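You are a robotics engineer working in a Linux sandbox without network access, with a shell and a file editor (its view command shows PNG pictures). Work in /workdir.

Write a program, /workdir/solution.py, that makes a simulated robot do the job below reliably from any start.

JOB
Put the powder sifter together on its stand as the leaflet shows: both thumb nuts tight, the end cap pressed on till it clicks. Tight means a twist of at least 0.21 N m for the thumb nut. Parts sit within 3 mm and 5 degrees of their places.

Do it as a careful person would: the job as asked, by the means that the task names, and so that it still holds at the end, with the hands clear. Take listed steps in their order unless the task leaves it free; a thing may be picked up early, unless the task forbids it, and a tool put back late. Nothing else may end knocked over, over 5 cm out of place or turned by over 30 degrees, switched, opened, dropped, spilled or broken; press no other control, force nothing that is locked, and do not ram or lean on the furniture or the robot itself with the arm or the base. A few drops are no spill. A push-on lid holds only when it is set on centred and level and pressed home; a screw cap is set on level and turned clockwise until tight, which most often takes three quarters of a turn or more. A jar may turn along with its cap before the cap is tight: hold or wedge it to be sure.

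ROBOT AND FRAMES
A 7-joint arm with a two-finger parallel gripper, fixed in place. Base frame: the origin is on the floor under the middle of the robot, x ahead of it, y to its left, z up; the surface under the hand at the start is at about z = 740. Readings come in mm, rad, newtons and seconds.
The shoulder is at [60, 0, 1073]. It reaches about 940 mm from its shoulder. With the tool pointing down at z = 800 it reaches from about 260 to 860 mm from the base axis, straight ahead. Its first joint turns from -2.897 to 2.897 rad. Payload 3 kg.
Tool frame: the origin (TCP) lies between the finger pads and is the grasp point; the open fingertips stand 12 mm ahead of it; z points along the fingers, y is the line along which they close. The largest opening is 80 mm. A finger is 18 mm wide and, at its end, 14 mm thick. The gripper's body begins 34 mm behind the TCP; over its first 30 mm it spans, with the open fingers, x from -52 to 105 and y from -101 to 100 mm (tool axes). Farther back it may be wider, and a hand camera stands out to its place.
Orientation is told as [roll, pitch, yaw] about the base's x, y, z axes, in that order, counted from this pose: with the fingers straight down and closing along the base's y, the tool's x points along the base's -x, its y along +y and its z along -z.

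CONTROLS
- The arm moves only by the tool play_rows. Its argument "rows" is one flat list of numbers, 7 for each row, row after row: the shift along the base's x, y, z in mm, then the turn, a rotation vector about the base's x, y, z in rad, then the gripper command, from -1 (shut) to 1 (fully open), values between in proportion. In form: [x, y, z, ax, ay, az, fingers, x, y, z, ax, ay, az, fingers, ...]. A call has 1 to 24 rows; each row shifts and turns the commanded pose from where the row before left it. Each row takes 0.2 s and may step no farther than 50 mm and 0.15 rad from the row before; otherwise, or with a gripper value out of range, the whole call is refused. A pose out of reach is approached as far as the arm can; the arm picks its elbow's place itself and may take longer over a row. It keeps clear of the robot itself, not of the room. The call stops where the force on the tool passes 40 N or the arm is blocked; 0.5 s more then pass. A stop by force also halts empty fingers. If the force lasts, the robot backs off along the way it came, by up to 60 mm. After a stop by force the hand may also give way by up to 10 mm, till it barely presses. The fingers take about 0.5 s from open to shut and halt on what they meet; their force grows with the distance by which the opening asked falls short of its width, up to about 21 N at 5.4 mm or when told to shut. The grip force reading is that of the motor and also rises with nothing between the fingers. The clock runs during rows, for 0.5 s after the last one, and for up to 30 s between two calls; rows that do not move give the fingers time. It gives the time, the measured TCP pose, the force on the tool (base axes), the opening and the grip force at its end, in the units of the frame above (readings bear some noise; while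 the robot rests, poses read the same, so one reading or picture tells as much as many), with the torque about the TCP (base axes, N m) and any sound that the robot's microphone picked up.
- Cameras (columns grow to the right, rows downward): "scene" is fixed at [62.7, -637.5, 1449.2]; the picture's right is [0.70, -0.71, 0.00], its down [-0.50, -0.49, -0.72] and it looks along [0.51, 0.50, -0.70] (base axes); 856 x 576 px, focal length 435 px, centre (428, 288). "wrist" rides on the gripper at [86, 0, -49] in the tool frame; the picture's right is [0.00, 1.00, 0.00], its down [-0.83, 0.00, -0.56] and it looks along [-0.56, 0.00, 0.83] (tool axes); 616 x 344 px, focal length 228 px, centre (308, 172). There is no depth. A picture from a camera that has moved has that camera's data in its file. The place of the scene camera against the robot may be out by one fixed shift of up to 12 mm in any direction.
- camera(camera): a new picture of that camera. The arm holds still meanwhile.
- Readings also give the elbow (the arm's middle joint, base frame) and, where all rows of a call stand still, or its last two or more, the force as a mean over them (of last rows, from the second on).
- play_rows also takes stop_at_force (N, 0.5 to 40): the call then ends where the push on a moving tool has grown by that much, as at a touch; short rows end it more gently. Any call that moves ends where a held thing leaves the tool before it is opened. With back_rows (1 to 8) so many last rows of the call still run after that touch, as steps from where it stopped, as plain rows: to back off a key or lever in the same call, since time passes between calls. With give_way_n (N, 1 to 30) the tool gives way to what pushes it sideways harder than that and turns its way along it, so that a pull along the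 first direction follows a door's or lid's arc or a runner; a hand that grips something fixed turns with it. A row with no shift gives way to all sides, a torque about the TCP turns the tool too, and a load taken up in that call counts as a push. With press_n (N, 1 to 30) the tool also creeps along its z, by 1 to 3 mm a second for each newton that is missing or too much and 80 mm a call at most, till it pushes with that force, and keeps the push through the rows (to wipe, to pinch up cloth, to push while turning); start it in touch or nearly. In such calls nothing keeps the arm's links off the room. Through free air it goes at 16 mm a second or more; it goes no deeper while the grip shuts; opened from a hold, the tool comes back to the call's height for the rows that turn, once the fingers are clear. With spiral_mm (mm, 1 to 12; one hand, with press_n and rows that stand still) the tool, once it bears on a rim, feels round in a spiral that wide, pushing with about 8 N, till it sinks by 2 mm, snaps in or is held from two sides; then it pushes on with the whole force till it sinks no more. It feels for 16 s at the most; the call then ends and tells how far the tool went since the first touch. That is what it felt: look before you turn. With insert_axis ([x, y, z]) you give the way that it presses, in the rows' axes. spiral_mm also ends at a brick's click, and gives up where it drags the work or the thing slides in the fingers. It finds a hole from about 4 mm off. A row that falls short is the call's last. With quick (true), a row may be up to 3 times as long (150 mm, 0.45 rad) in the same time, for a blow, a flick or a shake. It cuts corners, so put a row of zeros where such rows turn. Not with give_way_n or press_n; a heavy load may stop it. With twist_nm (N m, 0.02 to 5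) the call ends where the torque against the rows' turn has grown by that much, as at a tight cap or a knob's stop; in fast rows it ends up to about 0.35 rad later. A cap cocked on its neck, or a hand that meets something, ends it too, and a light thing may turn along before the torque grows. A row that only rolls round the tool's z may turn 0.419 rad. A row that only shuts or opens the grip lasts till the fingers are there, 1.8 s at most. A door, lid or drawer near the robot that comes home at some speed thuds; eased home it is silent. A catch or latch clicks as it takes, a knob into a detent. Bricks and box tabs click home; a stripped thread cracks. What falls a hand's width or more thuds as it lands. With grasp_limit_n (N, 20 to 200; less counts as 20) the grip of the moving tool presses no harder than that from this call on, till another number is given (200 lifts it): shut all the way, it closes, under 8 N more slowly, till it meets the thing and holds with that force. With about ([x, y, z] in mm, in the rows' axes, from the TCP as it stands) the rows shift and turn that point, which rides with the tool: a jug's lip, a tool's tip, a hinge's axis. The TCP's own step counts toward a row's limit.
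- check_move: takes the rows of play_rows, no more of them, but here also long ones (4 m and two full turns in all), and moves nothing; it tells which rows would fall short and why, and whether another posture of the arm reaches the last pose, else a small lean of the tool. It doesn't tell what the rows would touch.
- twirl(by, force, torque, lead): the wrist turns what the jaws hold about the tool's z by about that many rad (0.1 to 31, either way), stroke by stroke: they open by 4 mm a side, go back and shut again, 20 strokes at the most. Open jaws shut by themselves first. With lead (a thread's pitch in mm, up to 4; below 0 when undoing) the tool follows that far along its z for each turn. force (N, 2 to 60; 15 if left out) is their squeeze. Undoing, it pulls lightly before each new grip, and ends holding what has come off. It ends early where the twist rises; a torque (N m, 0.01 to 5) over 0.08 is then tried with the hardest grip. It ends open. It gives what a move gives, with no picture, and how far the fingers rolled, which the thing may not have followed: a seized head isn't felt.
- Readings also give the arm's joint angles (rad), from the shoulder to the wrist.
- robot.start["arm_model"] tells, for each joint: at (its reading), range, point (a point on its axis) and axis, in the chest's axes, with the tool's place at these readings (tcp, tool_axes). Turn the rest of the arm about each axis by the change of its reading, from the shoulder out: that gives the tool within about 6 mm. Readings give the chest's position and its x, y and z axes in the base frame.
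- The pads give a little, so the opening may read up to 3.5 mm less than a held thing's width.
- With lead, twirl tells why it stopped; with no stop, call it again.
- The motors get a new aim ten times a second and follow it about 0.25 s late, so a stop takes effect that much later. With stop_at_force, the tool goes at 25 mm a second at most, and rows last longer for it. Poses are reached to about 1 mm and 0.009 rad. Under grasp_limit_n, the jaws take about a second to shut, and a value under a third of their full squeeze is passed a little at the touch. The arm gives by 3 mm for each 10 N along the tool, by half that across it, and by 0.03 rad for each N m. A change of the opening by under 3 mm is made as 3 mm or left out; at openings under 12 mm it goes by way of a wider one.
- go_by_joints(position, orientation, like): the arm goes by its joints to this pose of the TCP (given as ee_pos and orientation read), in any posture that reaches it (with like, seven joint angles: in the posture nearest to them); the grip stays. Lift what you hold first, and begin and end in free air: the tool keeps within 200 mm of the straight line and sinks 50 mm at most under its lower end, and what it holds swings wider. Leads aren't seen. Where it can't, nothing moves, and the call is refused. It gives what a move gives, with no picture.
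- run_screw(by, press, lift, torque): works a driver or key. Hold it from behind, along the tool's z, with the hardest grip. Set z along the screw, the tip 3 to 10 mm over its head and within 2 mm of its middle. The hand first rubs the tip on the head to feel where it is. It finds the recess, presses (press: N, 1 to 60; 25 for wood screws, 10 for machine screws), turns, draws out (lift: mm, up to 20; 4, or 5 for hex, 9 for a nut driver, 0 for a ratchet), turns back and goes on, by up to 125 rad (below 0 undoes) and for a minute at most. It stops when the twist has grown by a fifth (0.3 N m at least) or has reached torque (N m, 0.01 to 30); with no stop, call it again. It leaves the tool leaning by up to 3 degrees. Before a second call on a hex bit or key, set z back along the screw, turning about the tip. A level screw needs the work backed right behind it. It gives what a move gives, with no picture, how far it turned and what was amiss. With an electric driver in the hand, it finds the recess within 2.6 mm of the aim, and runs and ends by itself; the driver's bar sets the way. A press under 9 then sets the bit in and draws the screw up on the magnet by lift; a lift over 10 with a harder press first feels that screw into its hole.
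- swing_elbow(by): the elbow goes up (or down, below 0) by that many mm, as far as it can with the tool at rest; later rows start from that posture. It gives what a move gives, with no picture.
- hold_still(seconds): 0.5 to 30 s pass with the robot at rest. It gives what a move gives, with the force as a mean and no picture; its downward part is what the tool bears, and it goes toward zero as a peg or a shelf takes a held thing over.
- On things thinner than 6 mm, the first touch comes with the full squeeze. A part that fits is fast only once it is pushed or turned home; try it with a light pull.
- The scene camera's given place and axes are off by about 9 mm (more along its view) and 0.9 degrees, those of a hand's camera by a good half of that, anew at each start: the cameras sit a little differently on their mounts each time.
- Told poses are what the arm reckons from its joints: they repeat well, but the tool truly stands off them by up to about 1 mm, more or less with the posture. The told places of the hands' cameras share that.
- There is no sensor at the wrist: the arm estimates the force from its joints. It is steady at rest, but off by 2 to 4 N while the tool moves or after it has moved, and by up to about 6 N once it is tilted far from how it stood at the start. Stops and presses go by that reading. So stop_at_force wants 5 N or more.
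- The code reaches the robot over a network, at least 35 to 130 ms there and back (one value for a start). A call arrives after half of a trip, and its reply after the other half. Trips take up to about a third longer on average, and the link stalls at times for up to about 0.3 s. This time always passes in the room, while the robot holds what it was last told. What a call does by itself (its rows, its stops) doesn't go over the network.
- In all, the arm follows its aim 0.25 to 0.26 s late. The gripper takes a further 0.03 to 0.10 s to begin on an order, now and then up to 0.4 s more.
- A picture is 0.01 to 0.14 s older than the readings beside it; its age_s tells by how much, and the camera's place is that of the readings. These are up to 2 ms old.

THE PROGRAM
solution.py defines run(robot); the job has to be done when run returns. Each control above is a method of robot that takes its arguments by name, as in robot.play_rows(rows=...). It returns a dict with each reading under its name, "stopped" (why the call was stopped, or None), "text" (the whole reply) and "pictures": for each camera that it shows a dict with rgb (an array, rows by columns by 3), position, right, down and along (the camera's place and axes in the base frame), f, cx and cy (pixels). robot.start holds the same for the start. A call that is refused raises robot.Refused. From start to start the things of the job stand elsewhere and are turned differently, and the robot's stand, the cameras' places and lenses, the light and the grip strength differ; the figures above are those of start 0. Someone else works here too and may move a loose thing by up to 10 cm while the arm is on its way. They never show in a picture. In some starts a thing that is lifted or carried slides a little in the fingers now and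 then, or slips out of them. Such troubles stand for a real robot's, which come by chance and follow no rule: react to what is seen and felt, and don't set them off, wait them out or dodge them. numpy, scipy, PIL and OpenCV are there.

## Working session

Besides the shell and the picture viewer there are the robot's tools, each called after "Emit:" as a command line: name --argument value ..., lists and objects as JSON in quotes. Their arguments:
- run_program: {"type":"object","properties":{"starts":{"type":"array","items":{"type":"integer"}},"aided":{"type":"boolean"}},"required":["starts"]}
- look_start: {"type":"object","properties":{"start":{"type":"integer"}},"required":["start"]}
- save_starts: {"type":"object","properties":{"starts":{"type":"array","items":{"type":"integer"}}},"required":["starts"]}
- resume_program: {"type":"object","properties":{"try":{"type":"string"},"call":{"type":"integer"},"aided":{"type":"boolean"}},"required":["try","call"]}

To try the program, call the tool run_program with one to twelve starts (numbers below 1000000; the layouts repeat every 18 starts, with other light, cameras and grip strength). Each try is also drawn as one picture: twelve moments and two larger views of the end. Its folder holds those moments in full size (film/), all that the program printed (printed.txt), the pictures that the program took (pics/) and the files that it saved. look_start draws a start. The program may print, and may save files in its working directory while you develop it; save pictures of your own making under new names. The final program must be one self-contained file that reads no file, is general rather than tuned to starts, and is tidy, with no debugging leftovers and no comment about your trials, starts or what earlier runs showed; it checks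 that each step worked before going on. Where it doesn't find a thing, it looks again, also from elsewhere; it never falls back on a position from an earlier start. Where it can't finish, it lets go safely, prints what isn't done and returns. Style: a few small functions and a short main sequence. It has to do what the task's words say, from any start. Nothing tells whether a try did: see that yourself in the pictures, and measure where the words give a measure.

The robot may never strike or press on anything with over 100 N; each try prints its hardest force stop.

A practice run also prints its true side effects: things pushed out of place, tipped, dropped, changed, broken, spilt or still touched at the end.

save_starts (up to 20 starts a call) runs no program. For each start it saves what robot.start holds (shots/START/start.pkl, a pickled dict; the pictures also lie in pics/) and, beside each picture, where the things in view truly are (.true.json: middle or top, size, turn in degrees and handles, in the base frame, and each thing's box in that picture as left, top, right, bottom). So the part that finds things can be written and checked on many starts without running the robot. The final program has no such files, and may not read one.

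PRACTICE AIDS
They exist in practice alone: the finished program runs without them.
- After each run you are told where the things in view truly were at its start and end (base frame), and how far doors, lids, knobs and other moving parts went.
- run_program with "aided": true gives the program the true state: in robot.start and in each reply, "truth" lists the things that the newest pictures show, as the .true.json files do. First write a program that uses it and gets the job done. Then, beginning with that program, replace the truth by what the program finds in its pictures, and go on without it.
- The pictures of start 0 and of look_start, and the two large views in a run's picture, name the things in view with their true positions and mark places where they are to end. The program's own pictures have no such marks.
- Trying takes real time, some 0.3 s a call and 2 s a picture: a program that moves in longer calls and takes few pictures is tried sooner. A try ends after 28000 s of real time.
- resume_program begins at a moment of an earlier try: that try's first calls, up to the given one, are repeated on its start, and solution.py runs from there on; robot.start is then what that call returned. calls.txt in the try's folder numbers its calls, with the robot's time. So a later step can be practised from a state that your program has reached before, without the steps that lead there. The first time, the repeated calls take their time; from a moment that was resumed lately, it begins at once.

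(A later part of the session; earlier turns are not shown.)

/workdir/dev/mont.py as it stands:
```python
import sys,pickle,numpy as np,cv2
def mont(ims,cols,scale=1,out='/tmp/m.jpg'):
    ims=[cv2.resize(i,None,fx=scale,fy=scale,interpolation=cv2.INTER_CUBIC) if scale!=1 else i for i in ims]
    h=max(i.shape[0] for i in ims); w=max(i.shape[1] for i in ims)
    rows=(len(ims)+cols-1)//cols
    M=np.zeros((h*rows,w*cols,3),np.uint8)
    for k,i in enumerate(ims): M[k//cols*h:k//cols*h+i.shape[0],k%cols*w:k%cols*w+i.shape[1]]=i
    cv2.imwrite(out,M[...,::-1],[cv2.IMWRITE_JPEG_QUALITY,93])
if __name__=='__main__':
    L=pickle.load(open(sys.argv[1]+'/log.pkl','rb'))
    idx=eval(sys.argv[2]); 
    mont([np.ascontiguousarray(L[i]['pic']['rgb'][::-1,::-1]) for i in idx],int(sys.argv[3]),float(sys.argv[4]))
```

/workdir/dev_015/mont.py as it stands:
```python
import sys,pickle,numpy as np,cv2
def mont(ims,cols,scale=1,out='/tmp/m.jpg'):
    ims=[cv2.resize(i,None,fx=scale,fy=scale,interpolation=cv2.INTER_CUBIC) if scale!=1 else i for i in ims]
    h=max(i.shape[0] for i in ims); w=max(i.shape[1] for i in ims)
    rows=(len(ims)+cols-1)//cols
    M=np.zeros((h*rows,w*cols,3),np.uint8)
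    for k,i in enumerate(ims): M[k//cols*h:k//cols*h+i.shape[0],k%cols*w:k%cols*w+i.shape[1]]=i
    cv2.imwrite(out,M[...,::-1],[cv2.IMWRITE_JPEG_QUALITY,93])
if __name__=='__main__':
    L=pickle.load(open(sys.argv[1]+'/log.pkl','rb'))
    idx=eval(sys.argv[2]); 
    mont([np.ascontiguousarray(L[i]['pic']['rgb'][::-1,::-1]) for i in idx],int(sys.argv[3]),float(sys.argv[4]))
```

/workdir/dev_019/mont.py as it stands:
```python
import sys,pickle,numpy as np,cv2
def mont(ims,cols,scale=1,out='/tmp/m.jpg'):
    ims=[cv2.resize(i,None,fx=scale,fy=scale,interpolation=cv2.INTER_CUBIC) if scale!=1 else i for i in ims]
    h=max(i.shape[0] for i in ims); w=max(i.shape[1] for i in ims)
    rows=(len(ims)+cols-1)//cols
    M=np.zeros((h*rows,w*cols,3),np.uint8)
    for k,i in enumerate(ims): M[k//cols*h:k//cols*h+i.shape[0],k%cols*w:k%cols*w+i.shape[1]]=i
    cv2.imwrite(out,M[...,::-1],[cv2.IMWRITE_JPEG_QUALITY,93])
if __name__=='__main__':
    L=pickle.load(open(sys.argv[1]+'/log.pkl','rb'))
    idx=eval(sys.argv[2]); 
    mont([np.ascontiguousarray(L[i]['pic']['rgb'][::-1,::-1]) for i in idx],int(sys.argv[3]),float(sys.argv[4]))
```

```bash
cd /workdir; sed -n 380,730p dev/p5_job.py; cat dev/rec.py dev/x_quick.py dev/x_slip.py; cat dev/tip.sh; ls dev
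```

```text
    for base in (t for t in bench.built if t.part is job.on):
        x, share, _ = refine(lambda x: [(view, base.part.shape, level(*x) @ shift @ base.pose)], np.zeros(2), (0.5, 0.5))
        off = (level(*x) @ shift @ base.pose - shift @ bench.stand @ job.seat)[:2, 3]
        note("  base", x, share, bench.stand[:2, :2].T @ off)
        shift = level(*off) @ shift
    return shift


def lower(hand, height, entries):
    """Lets the hand down by a little more than height, slowly past the entries, till it meets something."""
    steps = []
    while height > -3:
        steps.append(-1.0 if any(-2.5 < height - entry < 3 for entry in entries) else -2.5)
        height += steps[-1]
    return hand.slide(steps, stop_at_force=6)


def put(bench, places, entries, proud=0.0, sight=lambda view: np.eye(4)):
    """Carries the load to the handiest of these poses, lets it down and lets go; returns the pose."""
    hand, load = bench.hand, bench.load
    points = bench.surroundings(places[0][:3, 3], bench.things())
    goal, cost = easiest([T @ inv(load.held) for T in places], load.width + 10, points)
    note("  seating", cost, gaps(goal, load.width + 10, points), twist_of(goal))
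    if cost > 500:
        raise Trouble(f"the {load.part.name} cannot be put in place in this grip")
    planned, height, hint = goal @ load.held, entries[0], np.zeros(3)
    bench.convey(raised(goal, height + 16))
    for nudge in NUDGES:
        place = sight(check_load(bench)) @ planned
        hand.settle(place @ pose(hint + (*nudge, height + 4)) @ inv(load.held))
        before = inv(place) @ hand.pose @ load.held
        stopped = lower(hand, before[2, 3], (*entries, proud))
        note("  lowered", before[:3, 3], (inv(place) @ hand.pose @ load.held)[:3, 3], hand.force, (stopped or "no stop")[:50])
        check_load(bench)
        off = inv(place) @ hand.pose @ load.held
        if off[2, 3] < proud + 2.5 and norm(off[:2, 3]) < 3 and lean_of(off) < 0.06:
            hand.open(load.width + 10)
            bench.load = None
            return place
        note("  BLOCKED", off[:3, 3], np.degrees(lean_of(off)))
        guided = (off - before)[:3, 3] * (1, 1, 0)
        if norm(guided) > 0.7:
            hint = np.clip(off[:3, 3] * (1, 1, 0) + 0.5 * guided, -2.5, 2.5)
        height = min(off[2, 3] + load.part.radius * lean_of(off), entries[0] + 3)
        hand.slide([2, 3, 3])
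    raise Trouble(f"the {load.part.name} does not go into its place")


def tighten(hand, job, seat):
    """Runs the nut down its stud, then turns it on with the hardest grip till the twist is well over the mark."""
    hand.open(42)
    hand.settle(level(*seat[:2, 3], seat[2, 3] + job.proud + job.part.height + 2, yaw_of(hand.pose)))
    note("  over", hand.pose[:3, 3] - seat[:3, 3])
    for _ in range(4):
        reply = hand.call("twirl", by=31, torque=TIGHT, lead=1.25)
        note("  twirl", reply["fingers rolled"], reply["strokes"], reply["stopped"], hand.pose[:3, 3] - seat[:3, 3], reply["orientation"])
        if reply["stopped"]:
            break
    for _ in range(3):
        hand.settle(level(*seat[:2, 3], seat[2, 3] + job.part.height + 1, bearing(seat[:3, 3]) + 1.2))
        hand.open(0)
        twists, widths = [hand.reply["wrist_torque"][2]], []
        while len(twists) < 15 and max(twists) - twists[0] < 2.4 * TIGHT:
            hand.play([np.r_[0, 0, 0, 0, 0, -0.06]])
            twists.append(hand.reply["wrist_torque"][2])
            widths.append(hand.width)
        note("  twists", twists, widths, hand.reply["grip_force"])
        hand.open(42)
        rest = (twists[0] + hand.reply["wrist_torque"][2]) / 2
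        note("  rest", hand.reply["wrist_torque"][2], max(twists) - rest)
        if max(twists) - rest > 1.4 * TIGHT:
            return
    raise Trouble("a thumb nut does not get tight")


def press(hand, job, seat):
    """Presses the cap home with the shut fingertips, harder and harder till it has clicked."""
    hand.slide([5, 10, 10])
    hand.open(0)
    hand.settle(level(*seat[:2, 3], seat[2, 3] + job.proud + job.part.height + 18, yaw_of(hand.pose)))
    note("  touch", hand.sounds, hand.slide([-1.5] * 10, stop_at_force=6), hand.pose[:3, 3] - seat[:3, 3], hand.force)
    for force in (14, 20, 25, 30):
        hand.slide([0] * 4, press_n=force)
        note("  press", force, hand.pose[:3, 3] - seat[:3, 3], hand.force, hand.sounds)
        if "snap" in hand.sounds or "click" in hand.sounds:
            break
    else:
        raise Trouble("the end cap does not click")
    hand.slide([3, 5])
    hand.open(60)


def confirm(bench, job, seat):
    """Draws the hand back and checks in a picture, from another side if need be, that the part sits in its place."""
    hand = bench.hand
    hand.slide([5, 10, 15])
    for swing in (None, 1.2, 0.0):
        view = bench.look() if swing is None else bench.look_at(seat[:3, 3], swing, 220)
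        shift = sight_stand_shift(bench, view)
        T, share = fit_level([view], job.part, seat, reach=3, rise=0.7)
        off = inv(shift @ bench.stand @ job.seat) @ T
        turned = wrap(yaw_of(off), job.part.period) if job.part.period else 0.0
        note("  rests", off[:3, 3], np.degrees(turned), share)
        if share > 0.4 and norm(off[:3, 3]) < 3 and abs(turned) < np.radians(4):
            bench.built.append(thing(job.part, inv(shift) @ T))
            return
    raise Trouble(f"the {job.part.name} does not sit in its place")


# ---------------------------------------------------------------- parts that have fallen

# Holds that serve only to turn a part over.
SPARE_HOLDS = {
    CUP.name: [hold((0, 0, 14), 53.5, 1)],
    CRADLE.name: [hold((66, 0, 7), 23.4)],
    HOPPER.name: [hold((0, 0, 20), 70, 1)],
    CRANK.name: [hold((0, 21, 6), 64, around=-np.pi / 2)],
}


def stray_spots(bench, views, part):
    """Places on the table where the part's colours show and no known thing accounts for them, likeliest first."""
    xs, ys = span(640, 3), span(330, 3)
    spots = carry(bench.stand, grid(xs, ys, [np.ptp(part.cloud, axis=0).min() / 2.5]))
    tallies = np.zeros((3, len(spots)))
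    for view in views:
        free = np.ones(view.rgb.shape[:2], np.float32)
        for t in bench.loose + bench.idle + bench.built:
            cv2.fillConvexPoly(free, cv2.convexHull(view.pixels(carry(inv(view.camera) @ t.pose, t.part.cloud)).astype(np.int32)), 0)
        own = np.max([view.colour(colour) for colour, _ in part.patches if colour != "table"], axis=0)
        masks = np.dstack([free, free * own, free * view.colour("table")])
        tallies += sample(masks, view.pixels(carry(inv(view.camera), spots))).T * view.clear(spots)
    looks, own, bare = tallies.reshape(3, len(xs), -1)
    blobs = cv2.morphologyEx((own > 0.45 * looks + 0.1).astype(np.uint8), cv2.MORPH_CLOSE, np.ones((5, 5)))
    _, _, stats, middles = cv2.connectedComponentsWithStats(blobs)
    bare = cv2.blur(bare, (45, 45)) / cv2.blur(looks + 1e-3, (45, 45))
    found = []
    for area, (column, row) in zip(9 * stats[1:, cv2.CC_STAT_AREA], np.round(middles[1:]).astype(int)):
        full = np.prod(np.sort(np.ptp(part.cloud, axis=0))[1:]) * 0.5
        found.append((bare[row, column] * min(area / full, full / area) ** 0.5, carry(bench.stand, (xs[row], ys[column], 0))))
    found = sorted((f for f in found if 200 < norm((f[1] - SHOULDER)[:2]) < 860), key=lambda f: -f[0])[:4]
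    note("  strays", part.name, *[f"{spot[:2].round()}{score:.2f}" for score, spot in found])
    return [spot for score, spot in found if score > 0.12]


def inspect(bench, part, spots):
    """Looks at these spots from three sides each till the part is plainly seen; returns its likeliest pose."""
    found = []
    for spot in spots:
        views = [bench.look_at(spot, swing, 170 + part.radius) for swing in (2.9, 0.8, -1.3)]
        on_base = np.all(np.abs(carry(inv(bench.stand), spot)[:2]) < (110, 60))
        found.append(max((fit_fallen(views, part, spot + z * UP) for z in (0, BASE_TOP)[:1 + on_base]), key=lambda f: f[1]))
        note("  inspected", part.name, found[-1][0][:3, 3], np.degrees(lean_of(found[-1][0])), found[-1][1])
        if found[-1][1] > 0.58:
            break
    T, share = max(found, key=lambda f: f[1], default=(None, 0))
    if share < 0.45:
        raise Trouble(f"the {part.name} is not to be seen")
    return T


def stands(item):
    height = item.pose[2, 3] - TABLE_Z
    return lean_of(item.pose) < 0.05 and min(abs(height), abs(height - BASE_TOP)) < 3.5


def clear_of_table(T, opening):
    """The hand pose, raised if need be till the fingertips are just clear of the table."""
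    return raised(T, max(TABLE_Z + 2.5 - T[2, 3] + np.abs(T[2, :3]) @ (9, opening / 2 + 14, 12), 0))


def choose_turn(bench, job, item, spot):
    """The grip on a fallen part, and the hand's pose at the spot, that together bring it nearest to upright."""
    part, here = item.part, bench.surroundings(item.pose[:3, 3], bench.things(but=item))
    here, options = np.vstack([here, points_of([item])]), []
    for rank, ways in enumerate(job.holds + SPARE_HOLDS.get(part.name, [])):
        for (T, width), turn, lean in product(ways, turns(part.period), span(np.pi, 0.07)):
            opening = min(width + 20, 80)
            goal = item.pose @ turn @ raised(T, min(part.height - 5 - T[2, 3], 0)) @ pose(turn=(0, lean, 0)) @ pose(5 * UP)
            if lean_of(goal) < 1.2 and abs(goal[2, 1]) < 0.3 and reachable(goal @ pose(45 * UP)):
                goal = clear_of_table(goal, opening)
                cost = 8 * rank + 300 * goal[2, 1] ** 2 + 30 * lean_of(goal) + bench.penalty(goal) + awkwardness(goal, opening, here)
                options.append((cost, SimpleNamespace(pose=inv(item.pose) @ goal, width=width, opening=opening)))
    best = (np.inf, None, None)
    for (cost, grip), lean in product([option for option in options if option[0] < 500], span(1.0, 0.05)):
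        askew = level(*spot, bearing(spot) + np.pi / 2 - 0.5 * np.sign(lean))
        T = resting(part, askew @ pose(turn=(0, lean, 0)) @ inv(grip.pose), spot[2] + 1)
        release = clear_of_table(raised(T, 6 * min(lean_of(T), 1)) @ grip.pose, grip.opening)
        best = min(best, (cost + awkwardness(release, grip.opening, np.zeros((0, 3))) + 1100 * lean_of(T), grip, release),
                   key=lambda option: option[0])
    if best[0] > 1100 * lean_of(item.pose) + 400:
        raise Trouble(f"the hand cannot get at the fallen {part.name}")
    _, grip, release = best
    middle = pose(carry(release @ inv(grip.pose), part.cloud).mean(0) * (1, 1, 0))
    releases = [level(*spot[:2]) @ turn @ inv(middle) @ release for turn in turns(0)]
    if lean_of(release @ inv(grip.pose)) > 0.5:
        releases = [T for T in releases if abs(np.cos(twist_of(T))) < 0.55]
    note("  turn", best[0], "gaps", gaps(item.pose @ grip.pose, grip.opening, here), gaps(release, grip.opening, np.zeros((0, 3))), "leans", np.degrees(lean_of(item.pose @ grip.pose)), np.degrees(lean_of(release)), "left", np.degrees(lean_of(release @ inv(grip.pose))), "twist", twist_of(item.pose @ grip.pose), "width", grip.width)
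    return grip, easiest(releases, grip.opening, bench.surroundings(spot, bench.things(but=item)))[0]


def stand_up(bench, job, item):
    """Takes a fallen part to a clear spot and lets it go there as upright as the hand can turn it; returns the spot."""
    hand, spot = bench.hand, bench.clear_spot(but=item)
    grip, release = choose_turn(bench, job, item, spot)
    bench.barred.append(item.pose @ grip.pose)
    bench.travel(item.pose @ grip.pose @ pose(50 * UP), grip.opening)
    item.pose, share = fit_free([bench.look()], item.part, item.pose, (1.5, 1.5, 0.3, 0.01, 0.01, 0.01))
    goal = clear_of_table(item.pose @ grip.pose, grip.opening)
    hand.settle(goal @ pose(35 * UP), tries=3)
    note("  over", share, (inv(goal) @ hand.pose)[:3, 3], np.degrees(turn_of(inv(goal) @ hand.pose)), hand.reply["joint angles"])
    if share < 0.35 or hand.move(goal, stride=4, stop_at_force=10):
        raise Trouble(f"the fingers do not get round the fallen {item.part.name}")
    take(bench, item, grip, goal)
    note("  taken", hand.width)
    bench.barred.pop()
    bench.travel(raised(release, 20), 0)
    hand.settle(raised(release, 20), tries=1)
    hand.move(release, stride=2.5, stop_at_force=6)
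    note("  release", hand.width, (hand.pose - release)[:3, 3], hand.reply["stopped"])
    bench.load = None
    bench.loose.append(item)
    item.pose = release @ inv(grip.pose)
    hand.open(grip.opening)
    hand.move(hand.pose @ pose(50 * UP), stride=10)
    return spot


def topple(bench, item):
    """Tips the bar off its edge with a fingertip, to the side where there is more room; returns where it will lie."""
    hand, middle = bench.hand, carry(item.pose, (0, 0, 6))
    points = bench.surroundings(middle, bench.things(but=item))
    poses = [level(*middle[:2], TABLE_Z + 30, yaw_of(item.pose) + way) @ level(x) for way in (0, np.pi) for x in (0, 30, -30)]
    start = easiest(poses, 80, points)[0]
    side = max((-1, 1), key=lambda side: norm(points - middle - 50 * side * start[:3, 1], axis=1).min(initial=99))
    bench.travel(raised(start, 30), 30)
    hand.move(start, start @ level(y=27 * side), stride=4, stop_at_force=10)
    hand.slide([10, 20, 20])
    return (middle + 18 * side * start[:3, 1]) * (1, 1, 0) + bench.stand[2, 3] * UP


def recover(bench, part):
    """Looks over the table afresh; if that part has gone astray, finds it however it lies and stands it up."""
    bench.loose = [t for t in bench.loose if stands(t)]
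    job, known = next(job for job in STEPS if job.part is part), [t.pose for t in bench.loose if t.part is part]
    views, spots = bench.survey(), []
    for t in bench.loose:
        if t.part is part and all(norm((t.pose - T)[:2, 3]) > 8 for T in known):
            spots.append(np.r_[t.pose[:2, 3], bench.stand[2, 3]])
            bench.forget(t)
    while bench.lacks(part):
        seen = [spots.pop()] if spots else []
        item = thing(part, inspect(bench, part, seen + stray_spots(bench, views, part)))
        bench.loose.append(item)
        for _ in range(4):
            if not stands(item):
                note("RIGHTING", part.name)
                on_edge = part is BAR and abs(item.pose[2, 1]) > 0.7
                item.pose = inspect(bench, part, [topple(bench, item) if on_edge else stand_up(bench, job, item)])
        if not stands(item):
            raise Trouble(f"the {part.name} does not stay upright")
        item.pose = level(*item.pose[:3, 3], yaw_of(item.pose))


# ---------------------------------------------------------------- the job

def set_down(bench, places):
    """Stands the load on the table, or the paddle on its peg, at the handiest of these poses."""
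    part = bench.load.part
    bench.loose.append(thing(part, put(bench, places, (16,))))
    bench.hand.slide([5, 10, 20])


def make_room(bench):
    """Moves parts to a clear spot while that is easy, if they would be hard to fit from where they lie."""
    for index, job in list(enumerate(STEPS))[len(bench.built):]:
        earlier = STEPS[len(bench.built):index]
        for item in [t for t in bench.loose if t.part is job.part and t.part is not PADDLE]:
            others = [t for t in bench.loose if t is not item and all(t.part is not e.part for e in earlier)]
            then = bench.fixed() + bench.idle + others + [thing(e.part, bench.stand @ e.seat) for e in earlier]
            cost = choose_grip(bench, job, item, then, bench.stand @ job.seat)[1]
            if cost > 170 and choose_grip(bench, job, item, bench.things(but=item))[1] < min(cost - 80, 170 if earlier else 500):
                note("MAKE ROOM", job.part.name, cost)
                pick(bench, job, item)
                places = pose(bench.clear_spot()) @ turns(0)
                room = np.array([bench.room(carry(T, job.part.cloud)).min() for T in places])
                set_down(bench, places[room >= min(room.max(), 35) - 5])


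def let_go(bench):
    """Puts the load back where it came from, or else down where the hand is, and lifts the open hand clear."""
    hand = bench.hand
    if bench.holding():
        hand.slide([5, 10, 20])
        if lean_of(bench.load.home) < 0.05:
            with suppress(Trouble):
                set_down(bench, [bench.load.home])
    if bench.holding():
        lower(hand, carry(hand.pose @ bench.load.held, bench.load.part.cloud)[:, 2].min() - bench.stand[2, 3], ())
    bench.load = None
    hand.open(hand.width + 10)
    hand.slide([10, 20, 30])


def seat_part(bench, job):
    """Brings a part to its seat, and tries again after a fresh look round if something goes amiss."""
    seat, suspect = bench.stand @ job.seat, None
    for attempts_left in range(5, -1, -1):
        try:
            if suspect:
                recover(bench, suspect)
            if suspect or not bench.built:
                make_room(bench)
            item = next((t for t in bench.loose if t.part is job.part), None)
            if item is None:
                raise Trouble(f"the {job.part.name} is not to be seen")
            pick(bench, job, item, seat)
            bench.hand.sounds = ""
            return put(bench, [seat @ turn for turn in turns(job.part.period)], job.entries, job.proud,
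                       lambda view: sight_seat_shift(bench, job, view))
        except Trouble as trouble:
            note("TROUBLE", trouble)
            if not attempts_left:
                raise
            suspect = bench.load.part if bench.load else job.part
            let_go(bench)


def run(robot):
    bench = None
    try:
        bench = Bench(Hand(robot))
        for job in STEPS:
            note(job.part.name)
            seat = seat_part(bench, job)
            if job.part is NUT:
                tighten(bench.hand, job, seat)
            if job.part is CAP:
                press(bench.hand, job, seat)
            confirm(bench, job, seat)
        bench.hand.slide([30, 30, 30])
        print("The sifter is put together.")
    except (Trouble, robot.Refused) as trouble:
        left = [job.part.name for job in STEPS[len(bench.built) if bench else 0:]]
        print(f"Stopped: {trouble}. Not done: {', '.join(left)}.")
        if bench:
            let_go(bench)


# ---- dev recorder
import pickle as _pk, traceback as _tb, builtins as _b
REPLAY = None
_out = open('log.txt', 'w')
def print(*a): _b.print(*a, file=_out, flush=True)
_recs = []
def note(*a):
    def f(v):
        if isinstance(v, (float, np.floating)): return f'{v:.2f}'
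        if isinstance(v, (np.ndarray, list)): return '[' + ' '.join(f'{x:.1f}' if isinstance(v, np.ndarray) else f'{x:g}' for x in v) + ']'
        return str(v)
    print(f'{len(_recs[0].log) - 1:3d}' if _recs else '', *map(f, a))
import signal as _sig
def _bark(*a): raise RuntimeError('watchdog')
def _dog(t=240):
    try: _sig.signal(_sig.SIGVTALRM, _bark); _sig.setitimer(_sig.ITIMER_VIRTUAL, t)
    except Exception as e: print('no watchdog', e) if len(_recs[0].log) < 3 else None
class _Rec:
    def __init__(s, robot):
        s._r = robot; s.Refused = robot.Refused
        s.old = _pk.load(open('/workdir/runs/' + REPLAY[0] + '/rec.pkl', 'rb'))[:REPLAY[1] + 1] if REPLAY else []
        s.start = s.old[0][2] if REPLAY else robot.start; s.log = [('start', {}, s.start)]
    def __getattr__(s, name):
        def f(**kw):
            if len(s.log) < len(s.old):
                assert s.old[len(s.log)][0] == name, (len(s.log), name)
                r = s.old[len(s.log)][2]
            else: r = getattr(s._r, name)(**kw)
            s.log.append((name, kw, r)); _dog()
            if len(s.log) > 1500: raise RuntimeError('too many calls')
            return r
        return f
_check_load = check_load
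def check_load(bench):
    view = _check_load(bench); r = _recs[0].log[-1][2]; part = bench.load.part
    c = carry(view.hand @ bench.load.held, [(21 if part is CRANK else 0, 0, part.height / 2)])[0]
    ts = [t for t in r.get('truth') or [] if t['name'] == part.name]
    if ts:
        t = min(ts, key=lambda t: norm(t['centre'] - c)); note("    true-est (hand)", view.hand[:3, :3].T @ (t['centre'] - c), 'tilt', t.get('tilt'), 'est', np.degrees(lean_of(view.hand @ bench.load.held)))
    return view
_run = run
def run(robot):
    rec = _Rec(robot); _recs.append(rec)
    try: _run(rec)
    except Exception: print(_tb.format_exc())
    finally: _dog(0); _pk.dump(rec.log, open('rec.pkl', 'wb'))


def tighten(hand, job, seat): hand.open(42)
_confirm = confirm
def confirm(bench, job, seat):
    if job.part is NUT:
        bench.hand.slide([5, 10, 15]); bench.built.append(thing(NUT, raised(seat, 8)))
    else: _confirm(bench, job, seat)
_seat_part = seat_part
_let_go = let_go
def let_go(bench):
    lost = None
    _let_go(bench)
    if lost:
        r = bench.hand.robot.camera(camera="scene")
        note("LOST", lost, str([t for t in r.get('truth') or [] if t['name'] == lost]))


# ---- dev harness: lets chosen parts fall during their carry
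_cross = Bench.convey
_todo = []
def _dropping_cross(bench, goal):
    hand = bench.hand
    if not hasattr(bench, 'rng'):
        bench.rng = np.random.default_rng(int(hand.robot.start['pictures']['wrist']['rgb'].sum() % 100000))
        _todo[:] = [str(n) for n in bench.rng.choice(NAMES, COUNT, replace=False)]
    if bench.load is None or bench.load.part.name.split()[-1] not in _todo or lean_of(bench.load.home) > 0.05:
        return _cross(bench, goal)
    _todo.remove(bench.load.part.name.split()[-1])
    def play(steps, **o):
        del hand.play
        k = min(int(bench.rng.integers(2, 15)), len(steps) - 2)
        rows = [float(v) for i, s in enumerate(steps[:k + 2]) for v in (*s, -1 if i < k else min(bench.load.width / 40 - 1 + .3, 1))]
        hand.call("play_rows", rows=rows); hand.open(0)
        hand.call("hold_still", seconds=1.5)
        r = hand.robot.camera(camera="scene")
        note("DROP", bench.load.part.name, k, len(steps), *[f"{carry(inv(bench.stand), t['centre']).round()} tilt {t['tilt']}" for t in r.get('truth') or [] if t['name'] == bench.load.part.name])
        bench.load.width = 99
        return "dropped"
    hand.play = play
    _cross(bench, goal)
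Bench.convey = _dropping_cross
#!/bin/bash
cd /workdir; sed "s/TIPLIST/$1/; s/NTIPS/$2/" dev/x_tip.py > /tmp/x_tip.py; dev/build.sh dev/x_quick.py /tmp/x_tip.py dev/rec.py
ba.py
base.py
build.sh
calls.py
carry_test.py
col.py
crop.py
dims.py
dims2.py
dims3.py
draw.py
drawlay.py
fallen.py
fk.py
geo.py
held.py
lay18.pkl
layouts.pkl
load.py
mklay.py
mont.py
p1_vision.py
p2_parts.py
p3_hand.py
p4_calib.py
p5_job.py
plan_test.py
q.py
rec.py
rsum.sh
stat.py
sum.sh
t_det.py
tip.sh
x_drop.py
x_quick.py
x_slip.py
x_step.py
x_survey.py
x_tip.py
x_twirl.py
```

```bash
cd /workdir; ls runs | tail -12; grep -n -v "held\|drift\|true-est\|lifts\|base " runs/026_*140*/log.txt | tail -70; cat dev/x_tip.py
```

```text
025_start129
025_start132
025_start134
025_start135
026_start136
026_start137
026_start138
026_start140
026_start141
026_start142
026_start146
026_start148
223:593   elbow -44.34 -44.29 [0.813 0.552 0.447 1.461 -0.476 0.986 -2.286] 0.13 None
224:599 survey 7 crank[427. 523.]0.90 cap[350. 432.]0.84 nut[238. 451.]0.77 bar[600. 409.]0.54 nut[178. 492.]0.54
225:599   strays bridge bar [597. 407.]0.46 [582. 537.]0.03 [652. 599.]0.00 [575. 670.]0.00
226:605   elbow 63.02 43.12 [1.044 0.553 -0.347 1.752 0.241 0.876 1.243] -0.14 None
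227:606   inspected bridge bar [598.1 408.1 751.8] 89.93 0.86
228:606 RIGHTING bridge bar
229:612   elbow -48.38 -18.10 [0.52 0.806 0.152 1.283 -0.131 1.061 -2.854] 0.06 None
230:617   elbow 69.25 48.68 [1.063 0.59 -0.38 1.702 0.265 0.902 1.229] -0.16 None
231:618   inspected bridge bar [614.0 414.4 751.9] 90.32 0.87
232:618 RIGHTING bridge bar
233:624   elbow -46.88 -15.53 [0.536 0.735 0.126 1.408 -0.098 1.002 -2.868] 0.05 None
234:629   elbow 70.12 50.23 [1.1 0.545 -0.401 1.784 0.269 0.869 1.222] -0.16 None
235:630   inspected bridge bar [590.2 402.8 751.6] 89.78 0.94
236:630 RIGHTING bridge bar
237:636   elbow -41.77 -41.66 [0.374 0.71 0.33 1.485 -0.26 0.991 -2.782] 0.14 None
238:641   elbow 36.38 36.37 [1.025 0.487 -0.305 1.85 0.195 0.836 1.265] -0.12 None
239:642   inspected bridge bar [575.7 393.5 751.8] 89.80 0.95
240:642 RIGHTING bridge bar
241:648   elbow -47.38 -19.62 [0.508 0.752 0.162 1.377 -0.127 1.025 -2.848] 0.07 None
242:653   elbow 64.92 46.57 [1.073 0.548 -0.375 1.768 0.251 0.871 1.234] -0.15 None
243:654   inspected bridge bar [591.9 403.7 751.7] 89.84 0.96
244:654 TROUBLE the bridge bar does not stay upright
245:675   elbow -53.34 -53.32 [1.314 -0.37 -0.463 2.468 0.101 1.14 1.058] 0.17 None
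246:676 survey 9 crank[426. 523.]0.87 cap[351. 433.]0.85 nut[239. 450.]0.79 nut[177. 493.]0.58 bar[606. 407.]0.45
247:676   strays bridge bar [606. 407.]0.42 [461. 742.]0.01
248:681   elbow 68.39 50.24 [0.955 0.504 -0.419 1.85 0.267 0.845 -1.04] -0.17 None
249:684   elbow 96.50 51.10 [1.08 0.576 -0.4 1.73 0.281 0.892 1.216] -0.17 None
250:685   inspected bridge bar [601.8 409.7 751.8] 90.12 0.90
251:685 RIGHTING bridge bar
252:691   elbow -41.89 -41.89 [0.372 0.716 0.333 1.477 -0.258 0.995 -2.784] 0.14 None
253:696   elbow 37.21 36.97 [1.026 0.487 -0.311 1.85 0.197 0.833 1.262] -0.13 None
254:697   inspected bridge bar [586.3 400.0 751.8] 90.23 0.92
255:697 RIGHTING bridge bar
256:703   elbow -51.03 -22.26 [0.492 0.756 0.182 1.375 -0.147 1.025 -2.845] 0.08 None
257:708   elbow 63.81 47.71 [1.077 0.55 -0.382 1.766 0.258 0.873 1.23] -0.16 None
258:709   inspected bridge bar [601.3 409.6 751.9] 90.14 0.91
259:709 RIGHTING bridge bar
260:715   elbow -47.65 -19.71 [0.508 0.691 0.155 1.484 -0.115 0.977 -2.861] 0.07 None
261:720   elbow 64.42 45.20 [1.093 0.499 -0.379 1.848 0.236 0.834 1.248] -0.15 None
262:721   inspected bridge bar [586.5 400.4 751.7] 90.17 0.90
263:721 RIGHTING bridge bar
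264:727   elbow -45.46 -8.82 [0.578 0.749 0.068 1.377 -0.052 1.016 -2.892] 0.03 None
265:730   elbow 37.07 37.16 [0.873 0.464 -0.318 1.89 0.195 0.815 -1] -0.12 None
266:733   elbow 83.52 27.05 [0.937 0.527 -0.223 1.77 0.147 0.857 1.302] -0.09 None
267:734   inspected bridge bar [601.3 409.9 752.0] 90.08 0.91
268:734 TROUBLE the bridge bar does not stay upright
269:755 survey 9 crank[427. 523.]0.91 cap[351. 432.]0.85 nut[239. 450.]0.77 nut[177. 493.]0.58 bar[606. 407.]0.42
270:755   strays bridge bar [606. 407.]0.43
271:760   elbow 45.27 45.32 [0.918 0.497 -0.377 1.85 0.236 0.84 -1.019] -0.15 None
272:763   elbow 93.36 49.36 [1.075 0.574 -0.393 1.733 0.26 0.885 1.23] -0.17 None
273:764   inspected bridge bar [601.2 409.8 751.8] 90.06 0.91
274:764 RIGHTING bridge bar
275:770   elbow -44.02 -8.34 [0.583 0.686 0.061 1.485 -0.045 0.976 -2.899] 0.03 None
276:773   elbow 35.84 35.81 [0.894 0.415 -0.332 1.97 0.188 0.784 -0.997] -0.13 None
277:776   elbow 76.86 57.78 [1.173 0.52 -0.471 1.841 0.307 0.855 1.197] -0.19 None
278:777   inspected bridge bar [574.9 394.0 751.6] 89.77 0.95
279:777 RIGHTING bridge bar
280:787   elbow 49.57 18.58 [0.878 0.522 -0.154 1.772 0.099 0.853 1.325] -0.06 None
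281:788   inspected bridge bar [591.4 404.3 751.7] 89.88 0.95
282:788 RIGHTING bridge bar
283:790   elbow -49.12 -12.52 [0.585 0.752 0.072 1.691 -0.087 0.703 -1.431] 0.05 None
284:795   elbow -38.68 -38.39 [0.389 0.717 0.309 1.47 -0.236 0.995 -2.793] 0.13 None
285:800   elbow 39.25 39.29 [1.044 0.494 -0.328 1.847 0.211 0.833 1.255] -0.13 None
286:801   inspected bridge bar [575.9 394.5 751.6] 89.85 0.95
287:801 RIGHTING bridge bar
288:807   elbow -46.62 -17.95 [0.524 0.756 0.145 1.37 -0.12 1.025 -2.852] 0.06 None
289:812   elbow 71.95 50.51 [1.101 0.557 -0.408 1.761 0.279 0.881 1.218] -0.17 None
290:813   inspected bridge bar [591.3 405.0 751.9] 89.78 0.96
291:813 TROUBLE the bridge bar does not stay upright
292:Stopped: the bridge bar does not stay upright. Not done: bridge bar, thumb nut, thumb nut, sifter crank, end cap.


_put = put
_rng = []
TIPS = TIPLIST
def put(bench, places, entries, proud=0.0, sight=lambda view: np.eye(4)):
    hand, part = bench.hand, bench.load.part
    if not _rng:
        _rng.append(np.random.default_rng(int(hand.robot.start['pictures']['wrist']['rgb'].sum())))
        _rng.append(set(_rng[0].choice(TIPS, min(NTIPS, len(TIPS)), replace=False)))
    rng, todo = _rng
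    name = part.name.split()[-1]
    if entries == (16,) or name not in todo:
        return _put(bench, places, entries, proud, sight)
    todo.remove(name)
    spot = bench.clear_spot() + (*rng.uniform(-25, 25, 2), 0)
    spot = spot + bench.stand[:3, 0] * max(-290 - carry(inv(bench.stand), spot)[0], 0)
    if part is CRADLE or (part is BAR and rng.random() < 0.3):
        T = bench.stand @ level(rng.choice((-1, 1)) * rng.uniform(30, 70), -(part.radius + 38), 40, np.pi / 2 + rng.uniform(-.3, .3))
        goal = easiest([T @ turn @ inv(bench.load.held) for turn in turns(part.period)], 40, bench.surroundings(T[:3, 3], bench.things()))[0]
    else:
        tilt = rng.uniform(1.0, 1.2)
        goal = level(*spot[:2], TABLE_Z, bearing(spot) + 0.7) @ pose(turn=(0, tilt, 0))
        if part in (BAR, CRANK): goal = level(*spot[:2], TABLE_Z, bearing(spot) + 0.7 + 1.57) @ pose(turn=(min(tilt, 1.1), 0, 0))
        goal = raised(goal, TABLE_Z + rng.uniform(8, 30) - carry(goal @ bench.load.held, part.cloud)[:, 2].min())
        for _ in range(30):
            if gaps(goal, 80, bench.surroundings(spot, bench.things())).min() < 10: goal = raised(goal, 5)
    bench.travel(goal)
    hand.open(bench.load.width + 25); hand.call("hold_still", seconds=1.5)
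    hand.move(raised(hand.pose, 60), level(*hand.pose[:2, 3], 1000, yaw_of(goal))); hand.open(0)
    raise Trouble("TIPPED on purpose")
_inspect = inspect
def inspect(bench, part, spots):
    T = _inspect(bench, part, spots)
    for name, kw, r in _recs[0].log[::-1]:
        ts = [t for t in r.get('truth') or [] if t['name'] == part.name]
        if ts: break
    if ts:
        c = carry(T, (21 if part is CRANK else 0, 0, part.height / 2)) if T is not None else np.zeros(3)
        t = min(ts, key=lambda t: norm(t['centre'] - c)); note("  INSPECT truth", part.name, t['centre'], t['tilt'], "est", -1 if T is None else np.degrees(lean_of(T)), "off", c - t['centre'])
    return T
```

```bash
cd /workdir; grep -n -v "held\|drift\|true-est\|lifts\|base " runs/026_*148*/log.txt | tail -50; cat dev/fallen.py; cat dev/load.py
```

```text
186:347   elbow 36.17 35.67 [0.862 0.59 -0.241 1.887 0.209 0.686 -0.951] -0.13 None
187:350   elbow 74.51 55.14 [1.012 0.625 -0.365 1.854 0.319 0.719 1.119] -0.20 None
188:351   inspected end cap [590.6 358.4 748.7] 88.83 0.48
189:351 RIGHTING end cap
190:351   turn 746.37 gaps [6.5 17.2 17.7 26.1 64.0 5.4] [21.4 32.4 48.0 8.7 95.4 99.0] leans 32.01 28.65 left 31.51 twist 1.15 width 17
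191:357   over 0.71 [-0.1 -0.2 35.9] [0.1 0.0 0.4] [0.775 1.049 -0.129 1.119 -0.134 1.468 -0.969]
192:360   EMPTY 0.00 [590.6 369.1 799.8] None
193:360 TROUBLE the end cap is not in the fingers
194:369 survey 3 cap[589. 360.]0.52
195:369   strays end cap [593. 359.]0.79
196:374   elbow 42.18 42.26 [0.853 0.581 -0.281 1.909 0.239 0.677 -0.97] -0.16 None
197:377   elbow 96.89 51.61 [0.939 0.607 -0.339 1.881 0.3 0.696 1.127] -0.19 None
198:378   inspected end cap [587.5 365.2 749.1] 91.37 0.83
199:378 RIGHTING end cap
200:378   turn 514.32 gaps [6.8 18.1 20.9 10.6 71.7 99.0] [16.4 23.6 31.0 11.6 61.2 99.0] leans 27.40 45.84 left 22.35 twist 1.19 width 17
201:381   elbow -58.38 -24.55 [0.33 0.763 0.148 1.642 0.403 0.981 -1.653] 0.12 None
202:384   over 0.94 [-0.1 -0.5 34.8] [-0.0 0.0 -0.1] [0.335 0.789 0.154 1.637 0.4 0.962 -1.658]
203:387   EMPTY 0.00 [591.7 353.3 799.7] None
204:387 TROUBLE the end cap is not in the fingers
205:396 survey 3 cap[572. 365.]0.52
206:396   strays end cap [574. 365.]0.80
207:399   elbow -53.95 -13.33 [0.529 0.59 0.091 1.859 -0.077 0.693 -2.855] 0.05 None
208:402   elbow 37.93 37.96 [0.855 0.555 -0.26 1.95 0.229 0.667 -0.972] -0.14 None
209:405   elbow 79.91 57.20 [1.007 0.593 -0.38 1.915 0.33 0.696 1.11] -0.21 None
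210:406   inspected end cap [572.5 358.5 748.6] 89.02 0.89
211:406 RIGHTING end cap
212:406   turn 987.17 gaps [6.7 17.9 20.0 30.0 60.7 7.1] [22.5 33.5 49.2 9.8 96.5 99.0] leans 28.74 28.65 left 35.52 twist 1.09 width 17
213:411   over 0.85 [0.2 -0.5 34.5] [0.0 -0.1 -0.1] [0.763 0.963 -0.103 1.269 -0.105 1.375 -0.929]
214:414   EMPTY 0.00 [573.6 371.3 800.4] None
215:414 TROUBLE the end cap is not in the fingers
216:423 survey 3 cap[566. 362.]0.63
217:423   strays end cap [569. 361.]0.87
218:428   elbow 38.75 38.07 [0.86 0.543 -0.264 1.974 0.222 0.653 -0.965] -0.15 None
219:431   elbow 73.40 50.68 [0.972 0.567 -0.34 1.946 0.288 0.679 1.136] -0.19 None
220:432   inspected end cap [565.6 353.3 748.5] 89.71 0.89
221:432 RIGHTING end cap
222:432   turn 835.82 gaps [6.3 16.2 14.5 21.0 56.4 11.9] [21.5 33.1 49.9 14.3 99.8 99.0] leans 36.38 25.78 left 30.37 twist 0.92 width 17
223:437   over 0.99 [-0.3 -0.3 35.2] [0.1 -0.3 0.4] [0.744 1.094 -0.094 1.035 -0.094 1.613 -0.75]
224:440   EMPTY 0.00 [569.7 365.6 800.9] None
225:440 TROUBLE the end cap is not in the fingers
226:449 survey 3 cap[562. 356.]0.67
227:449   strays end cap [563. 354.]0.83
228:456   elbow 48.48 48.50 [0.963 0.55 -0.33 1.976 0.286 0.661 1.129] -0.19 None
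229:457   inspected end cap [558.9 347.8 748.4] 88.67 0.87
230:457 RIGHTING end cap
231:457   turn 965.81 gaps [7.1 18.5 26.3 39.6 84.5 49.8] [24.7 35.8 51.4 12.1 98.8 99.0] leans 19.41 28.65 left 47.56 twist 0.68 width 17
232:461   over 0.84 [0.2 0.3 35.3] [0.3 -0.2 -0.1] [0.675 0.801 -0.099 1.557 0.166 1.127 -0.766]
233:464   EMPTY 0.00 [563.0 358.3 799.0] None
234:464 TROUBLE the end cap is not in the fingers
235:Stopped: the end cap is not in the fingers. Not done: end cap.
exec(open('/workdir/dev/load.py').read())
def cases(pattern='runs/016_*'):
    for run in sorted(glob.glob(pattern)):
        lines=open(run+'/log.txt').read().split('\n'); got=None
        for k,l in enumerate(lines):
            if ' DROP ' in l and 'unseen' not in l:
                c=int(l[:3]); name=l[9:].split('[')[0].rsplit(' ',3)[0]
                if got is None: got=calibrated(run)
                L,D,stand=got
                end=int(lines[k+1][:3]) if lines[k+1].strip() else len(L)
                if not ('PICS' in lines[k+1] or 'arm was stopped' in lines[k+1]): continue
                calls=[i for i in range(c+1,end+1) if L[i][0]=='camera']
                at=carry(stand,np.array(l.split('[')[1].split(']')[0].split(),float))
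                t=min((t for t in L[c][2]['truth'] if t['name']==name),key=lambda t:norm(t['centre']-at))
                t2=[u for i in calls for u in (L[i][2].get('truth') or []) if u['name']==name and norm(np.array(u['centre'])-t['centre'])<60]
                if calls: yield run,KINDS[name],(t2[-1] if t2 else t),D,calls,stand
import sys,pickle,json,glob,time; sys.path.insert(0,'/workdir/dev')
exec(''.join(open(f).read() for f in sorted(glob.glob('/workdir/dev/p[0-9]_*.py'))))
from draw import overlay,mont
np.set_printoptions(linewidth=200,suppress=True)
def views(run):
    L=pickle.load(open(run+'/rec.pkl','rb')); V=[]; last=L[0][2]
    for i,(n,kw,r) in enumerate(L):
        if 'ee_pos' in r: last=r
        if n=='camera' and kw['camera']=='wrist':
            v=View(r['pictures']['wrist']); v.hand=pose(last['ee_pos'],Rotation.from_euler('xyz',last['orientation']).as_rotvec()); v.width=last['gripper_width']
            v.told=v.camera; v.screens=[(finger_shape(v.width),v.hand)]; v.call=i; v.truth=r.get('truth'); V.append(v)
    return L,V
KINDS={k.name:k for k in (CUP,CRADLE,HOPPER,DISC,PADDLE,BAR,NUT,CRANK,CAP)}
def note(*a):
    def f(v):
        if isinstance(v, (float, np.floating)): return f'{v:.2f}'
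        if isinstance(v, (np.ndarray, list)): return '[' + ' '.join(f'{x:.1f}' if isinstance(v, np.ndarray) else f'{x:g}' for x in v) + ']'
        return str(v)
    print(*map(f,a))
def hand_of(r): return pose(r['ee_pos'],Rotation.from_euler('xyz',r['orientation']).as_rotvec())
class Lazy:
    def __init__(s,L,mount): s.L,s.mount=L,mount
    def __iter__(s): return (i for i,(n,kw,r) in enumerate(s.L) if n=='camera')
    def __getitem__(s,i):
        last=next(r for n,kw,r in s.L[i::-1] if 'ee_pos' in r); r=s.L[i][2]
        v=View(r['pictures']['wrist']); v.hand=hand_of(last); v.width=last['gripper_width']; v.camera=v.hand@s.mount
        v.screens=[(finger_shape(v.width),v.hand)]; v.call=i; v.truth=r.get('truth'); return v
def calibrated(run):
    import re
    L=pickle.load(open(run+'/rec.pkl','rb'))
    line=[l for l in open(run+'/log.txt') if ' mount ' in l][-1]
    g=[np.array(x.split(),float) for x in re.findall(r'\[(.*?)\]',line)]
    yaw=float(line.split(']')[-1].split()[0])
    mount=inv(hand_of(L[0][2]))@View(L[0][2]['pictures']['wrist']).camera@pose(g[0],g[1]*1e-3)
    return L,Lazy(L,mount),level(*g[2],np.radians(yaw))
def fitdims(make,p0,sp,views,poses,psp,iters=(2,1.5,1,1,1,1,1)):
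    p=np.array(p0,float); sp=np.array(sp,float); poses=[T.copy() for T in poses]; X=np.zeros((len(views),6))
    for reach in iters:
        n=len(p)+6*len(views); H=np.eye(n); g=np.r_[(p0-p)/sp,(-X/np.array(psp)).ravel()]; sh=[]
        S=make(p); Sn=[make(p+d) for d in np.diag(sp*1e-3)]
        for i,v in enumerate(views):
            T=poses[i]@pose(X[i,:3],X[i,3:]); loc=inv(v.camera)@T; eye=inv(loc)[:3,3]
            allp,_=S.outline(eye); pts,nr=v.edges(S,T)
            idx=[np.argmin(norm(allp-q,axis=1)) for q in pts]
            uv=v.pixels(carry(loc,pts)); o,s=v.match(uv,nr,reach); w=2*s/(1+(o/(.6*reach))**2)**2
            J=np.zeros((n,len(pts)))
            for k,s2 in enumerate(Sn):
                q=s2.outline(eye)[0]
                if len(q)==len(allp): J[k]=((v.pixels(carry(loc,q[idx]))-uv)*nr).sum(1)*1e3
            for k in range(6):
                x=X[i].copy(); x[k]+=psp[i][k]*1e-3
                J[len(p)+6*i+k]=((v.pixels(carry(inv(v.camera)@poses[i]@pose(x[:3],x[3:]),pts))-uv)*nr).sum(1)*1e3
            H+=(J*w)@J.T; g+=J@(w*o); sh.append(np.mean((abs(o)<.8)&(s>.25)))
        d=np.linalg.solve(H,g); p+=sp*d[:len(p)]; X+=np.array(psp)*d[len(p):].reshape(-1,6)
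    print(p.round(2),(sp*np.sqrt(np.diag(inv(H)))[:len(p)]).round(2),np.round(sh,2))
    return p,[T@pose(x[:3],x[3:]) for T,x in zip(poses,X)]
```

```bash
cd /workdir; grep -n -v "held\|drift\|true-est\|lifts\|base \|elbow" runs/026_*148*/log.txt | sed -n '/end cap$/,$p' | head -24; cat dev/draw.py; grep -h "inspected end cap" runs/*/log.txt | wc -l; grep "DROP end cap" runs/*/log.txt
```

```text
164:290 end cap
165:290   grip 134.38 [0.0 0.0 16.9] gaps [10.4 22.7 39.8 12.3 43.7 5.5] twist 2.74 lean 21.00 stretch 672.34
167:296   approach [-0.4 -0.8 -0.8] [466.6 544.0 739.5] 0.93
170:302   seating 9.07 [4.2 13.5 18.7 14.9 80.8 99.0] 0.78
172:306 DROP end cap 9 22 [63. 84.  8.] tilt 0
173:306 TROUBLE the arm was stopped on its way (dropped)
174:315 survey 3 cap[464. 545.]0.74
175:315   strays end cap [465. 549.]0.81
177:323   inspected end cap [465.6 545.1 753.3] 179.74 0.80
178:323 RIGHTING end cap
179:323   turn 2233.75 gaps [8.1 14.8 34.8 7.5 44.9 11.3] [15.7 22.1 28.0 7.7 55.0 99.0] leans 23.33 48.70 left 107.72 twist 2.47 width 17
181:330   over 0.85 [0.3 -0.5 35.1] [-0.2 -0.3 -0.4] [0.784 1.052 0.115 1.126 0.136 1.318 -2.597]
184:334   taken 16.90
185:339   release 16.90 [-0.5 0.1 -0.7] None
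188:351   inspected end cap [590.6 358.4 748.7] 88.83 0.48
189:351 RIGHTING end cap
190:351   turn 746.37 gaps [6.5 17.2 17.7 26.1 64.0 5.4] [21.4 32.4 48.0 8.7 95.4 99.0] leans 32.01 28.65 left 31.51 twist 1.15 width 17
191:357   over 0.71 [-0.1 -0.2 35.9] [0.1 0.0 0.4] [0.775 1.049 -0.129 1.119 -0.134 1.468 -0.969]
192:360   EMPTY 0.00 [590.6 369.1 799.8] None
193:360 TROUBLE the end cap is not in the fingers
194:369 survey 3 cap[589. 360.]0.52
195:369   strays end cap [593. 359.]0.79
198:378   inspected end cap [587.5 365.2 749.1] 91.37 0.83
199:378 RIGHTING end cap
import sys; sys.path.insert(0,'dev')
from p1_vision import *
from mont import mont
def overlay(view,items,size=460,half=None,centre=None):
    U=[];G=[]
    for shape,T in items:
        p,n=view.edges(shape,T); uv=view.pixels(carry(inv(view.camera)@T,p)); o,s=view.match(uv,n,1); U.append(uv); G.append((abs(o)<.8)&(s>.25))
    U=np.vstack(U);G=np.concatenate(G)
    if len(U)==0: U=np.array([[0,0],[616,344.]]);G=[0,0]
    c=(U.min(0)+U.max(0))/2 if centre is None else np.array(centre); h=half or max((U.max(0)-U.min(0)).max()/2+8,25); k=size/2/h
    M=np.array([[-k,0,size/2+k*(c[0]-.5)-.5],[0,-k,size/2+k*(c[1]-.5)-.5]])
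    im=cv2.warpAffine(view.rgb,M,(size,size),flags=cv2.INTER_CUBIC)
    im=np.clip((im/255.)**.8*265,0,255).astype(np.uint8)
    for u,g in zip(U,G):
        q=size/2-k*(u-c)-.5
        cv2.circle(im,tuple((q*16).astype(int).tolist()),16,(0,255,255) if g else (255,0,255),-1,cv2.LINE_AA,4)
    return im
13
runs/016_start73/log.txt:161 DROP end cap 7 13 [181.2 71.2 6.8] 0 [740 755] flew 79.01
runs/016_start74/log.txt:168 DROP end cap 2 9 [120.0 -85.1 7.6] 0 [740 755] flew 1.06
runs/016_start75/log.txt:174 DROP end cap 5 10 [-27.3 -149.6 7.8] 0 [740 755] flew 87.81
runs/016_start76/log.txt:166 DROP end cap 3 10 [67.4 87.2 8.3] 0 [740 755] flew 24.82
runs/016_start77/log.txt:156 DROP end cap 4 8 [-13.0 80.6 8.5] 0 [740 755] flew 54.58
runs/016_start78/log.txt:197 DROP end cap 2 10 [142.7 -130.4 8.3] 0 [740 755] flew 6.55
runs/016_start79/log.txt:169 DROP end cap 1 14 [339.1 -6.5 9.4] 90 [738 760] flew 16.96
runs/016_start80/log.txt:187 DROP end cap 1 15 [384.9 -1.2 8.1] 0 [740 755] flew 3.21
runs/016_start81/log.txt:189 DROP end cap 1 11 [158.8 135.9 6.9] 180 [740 755] flew 50.21
runs/016_start83/log.txt:168 DROP end cap 7 17 [585.5 -147.7 9.4] 90 [738 760] flew 347.18
runs/025_start134/log.txt:489 DROP end cap 10 19 [ 246.  135. -732.] tilt 90
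runs/026_start137/log.txt:312 DROP end cap 8 19 [251. -35.   8.] tilt 0
runs/026_start141/log.txt:331 DROP end cap 5 20 [ 225. -134.    8.] tilt 0
runs/026_start148/log.txt:306 DROP end cap 9 22 [63. 84.  8.] tilt 0
```

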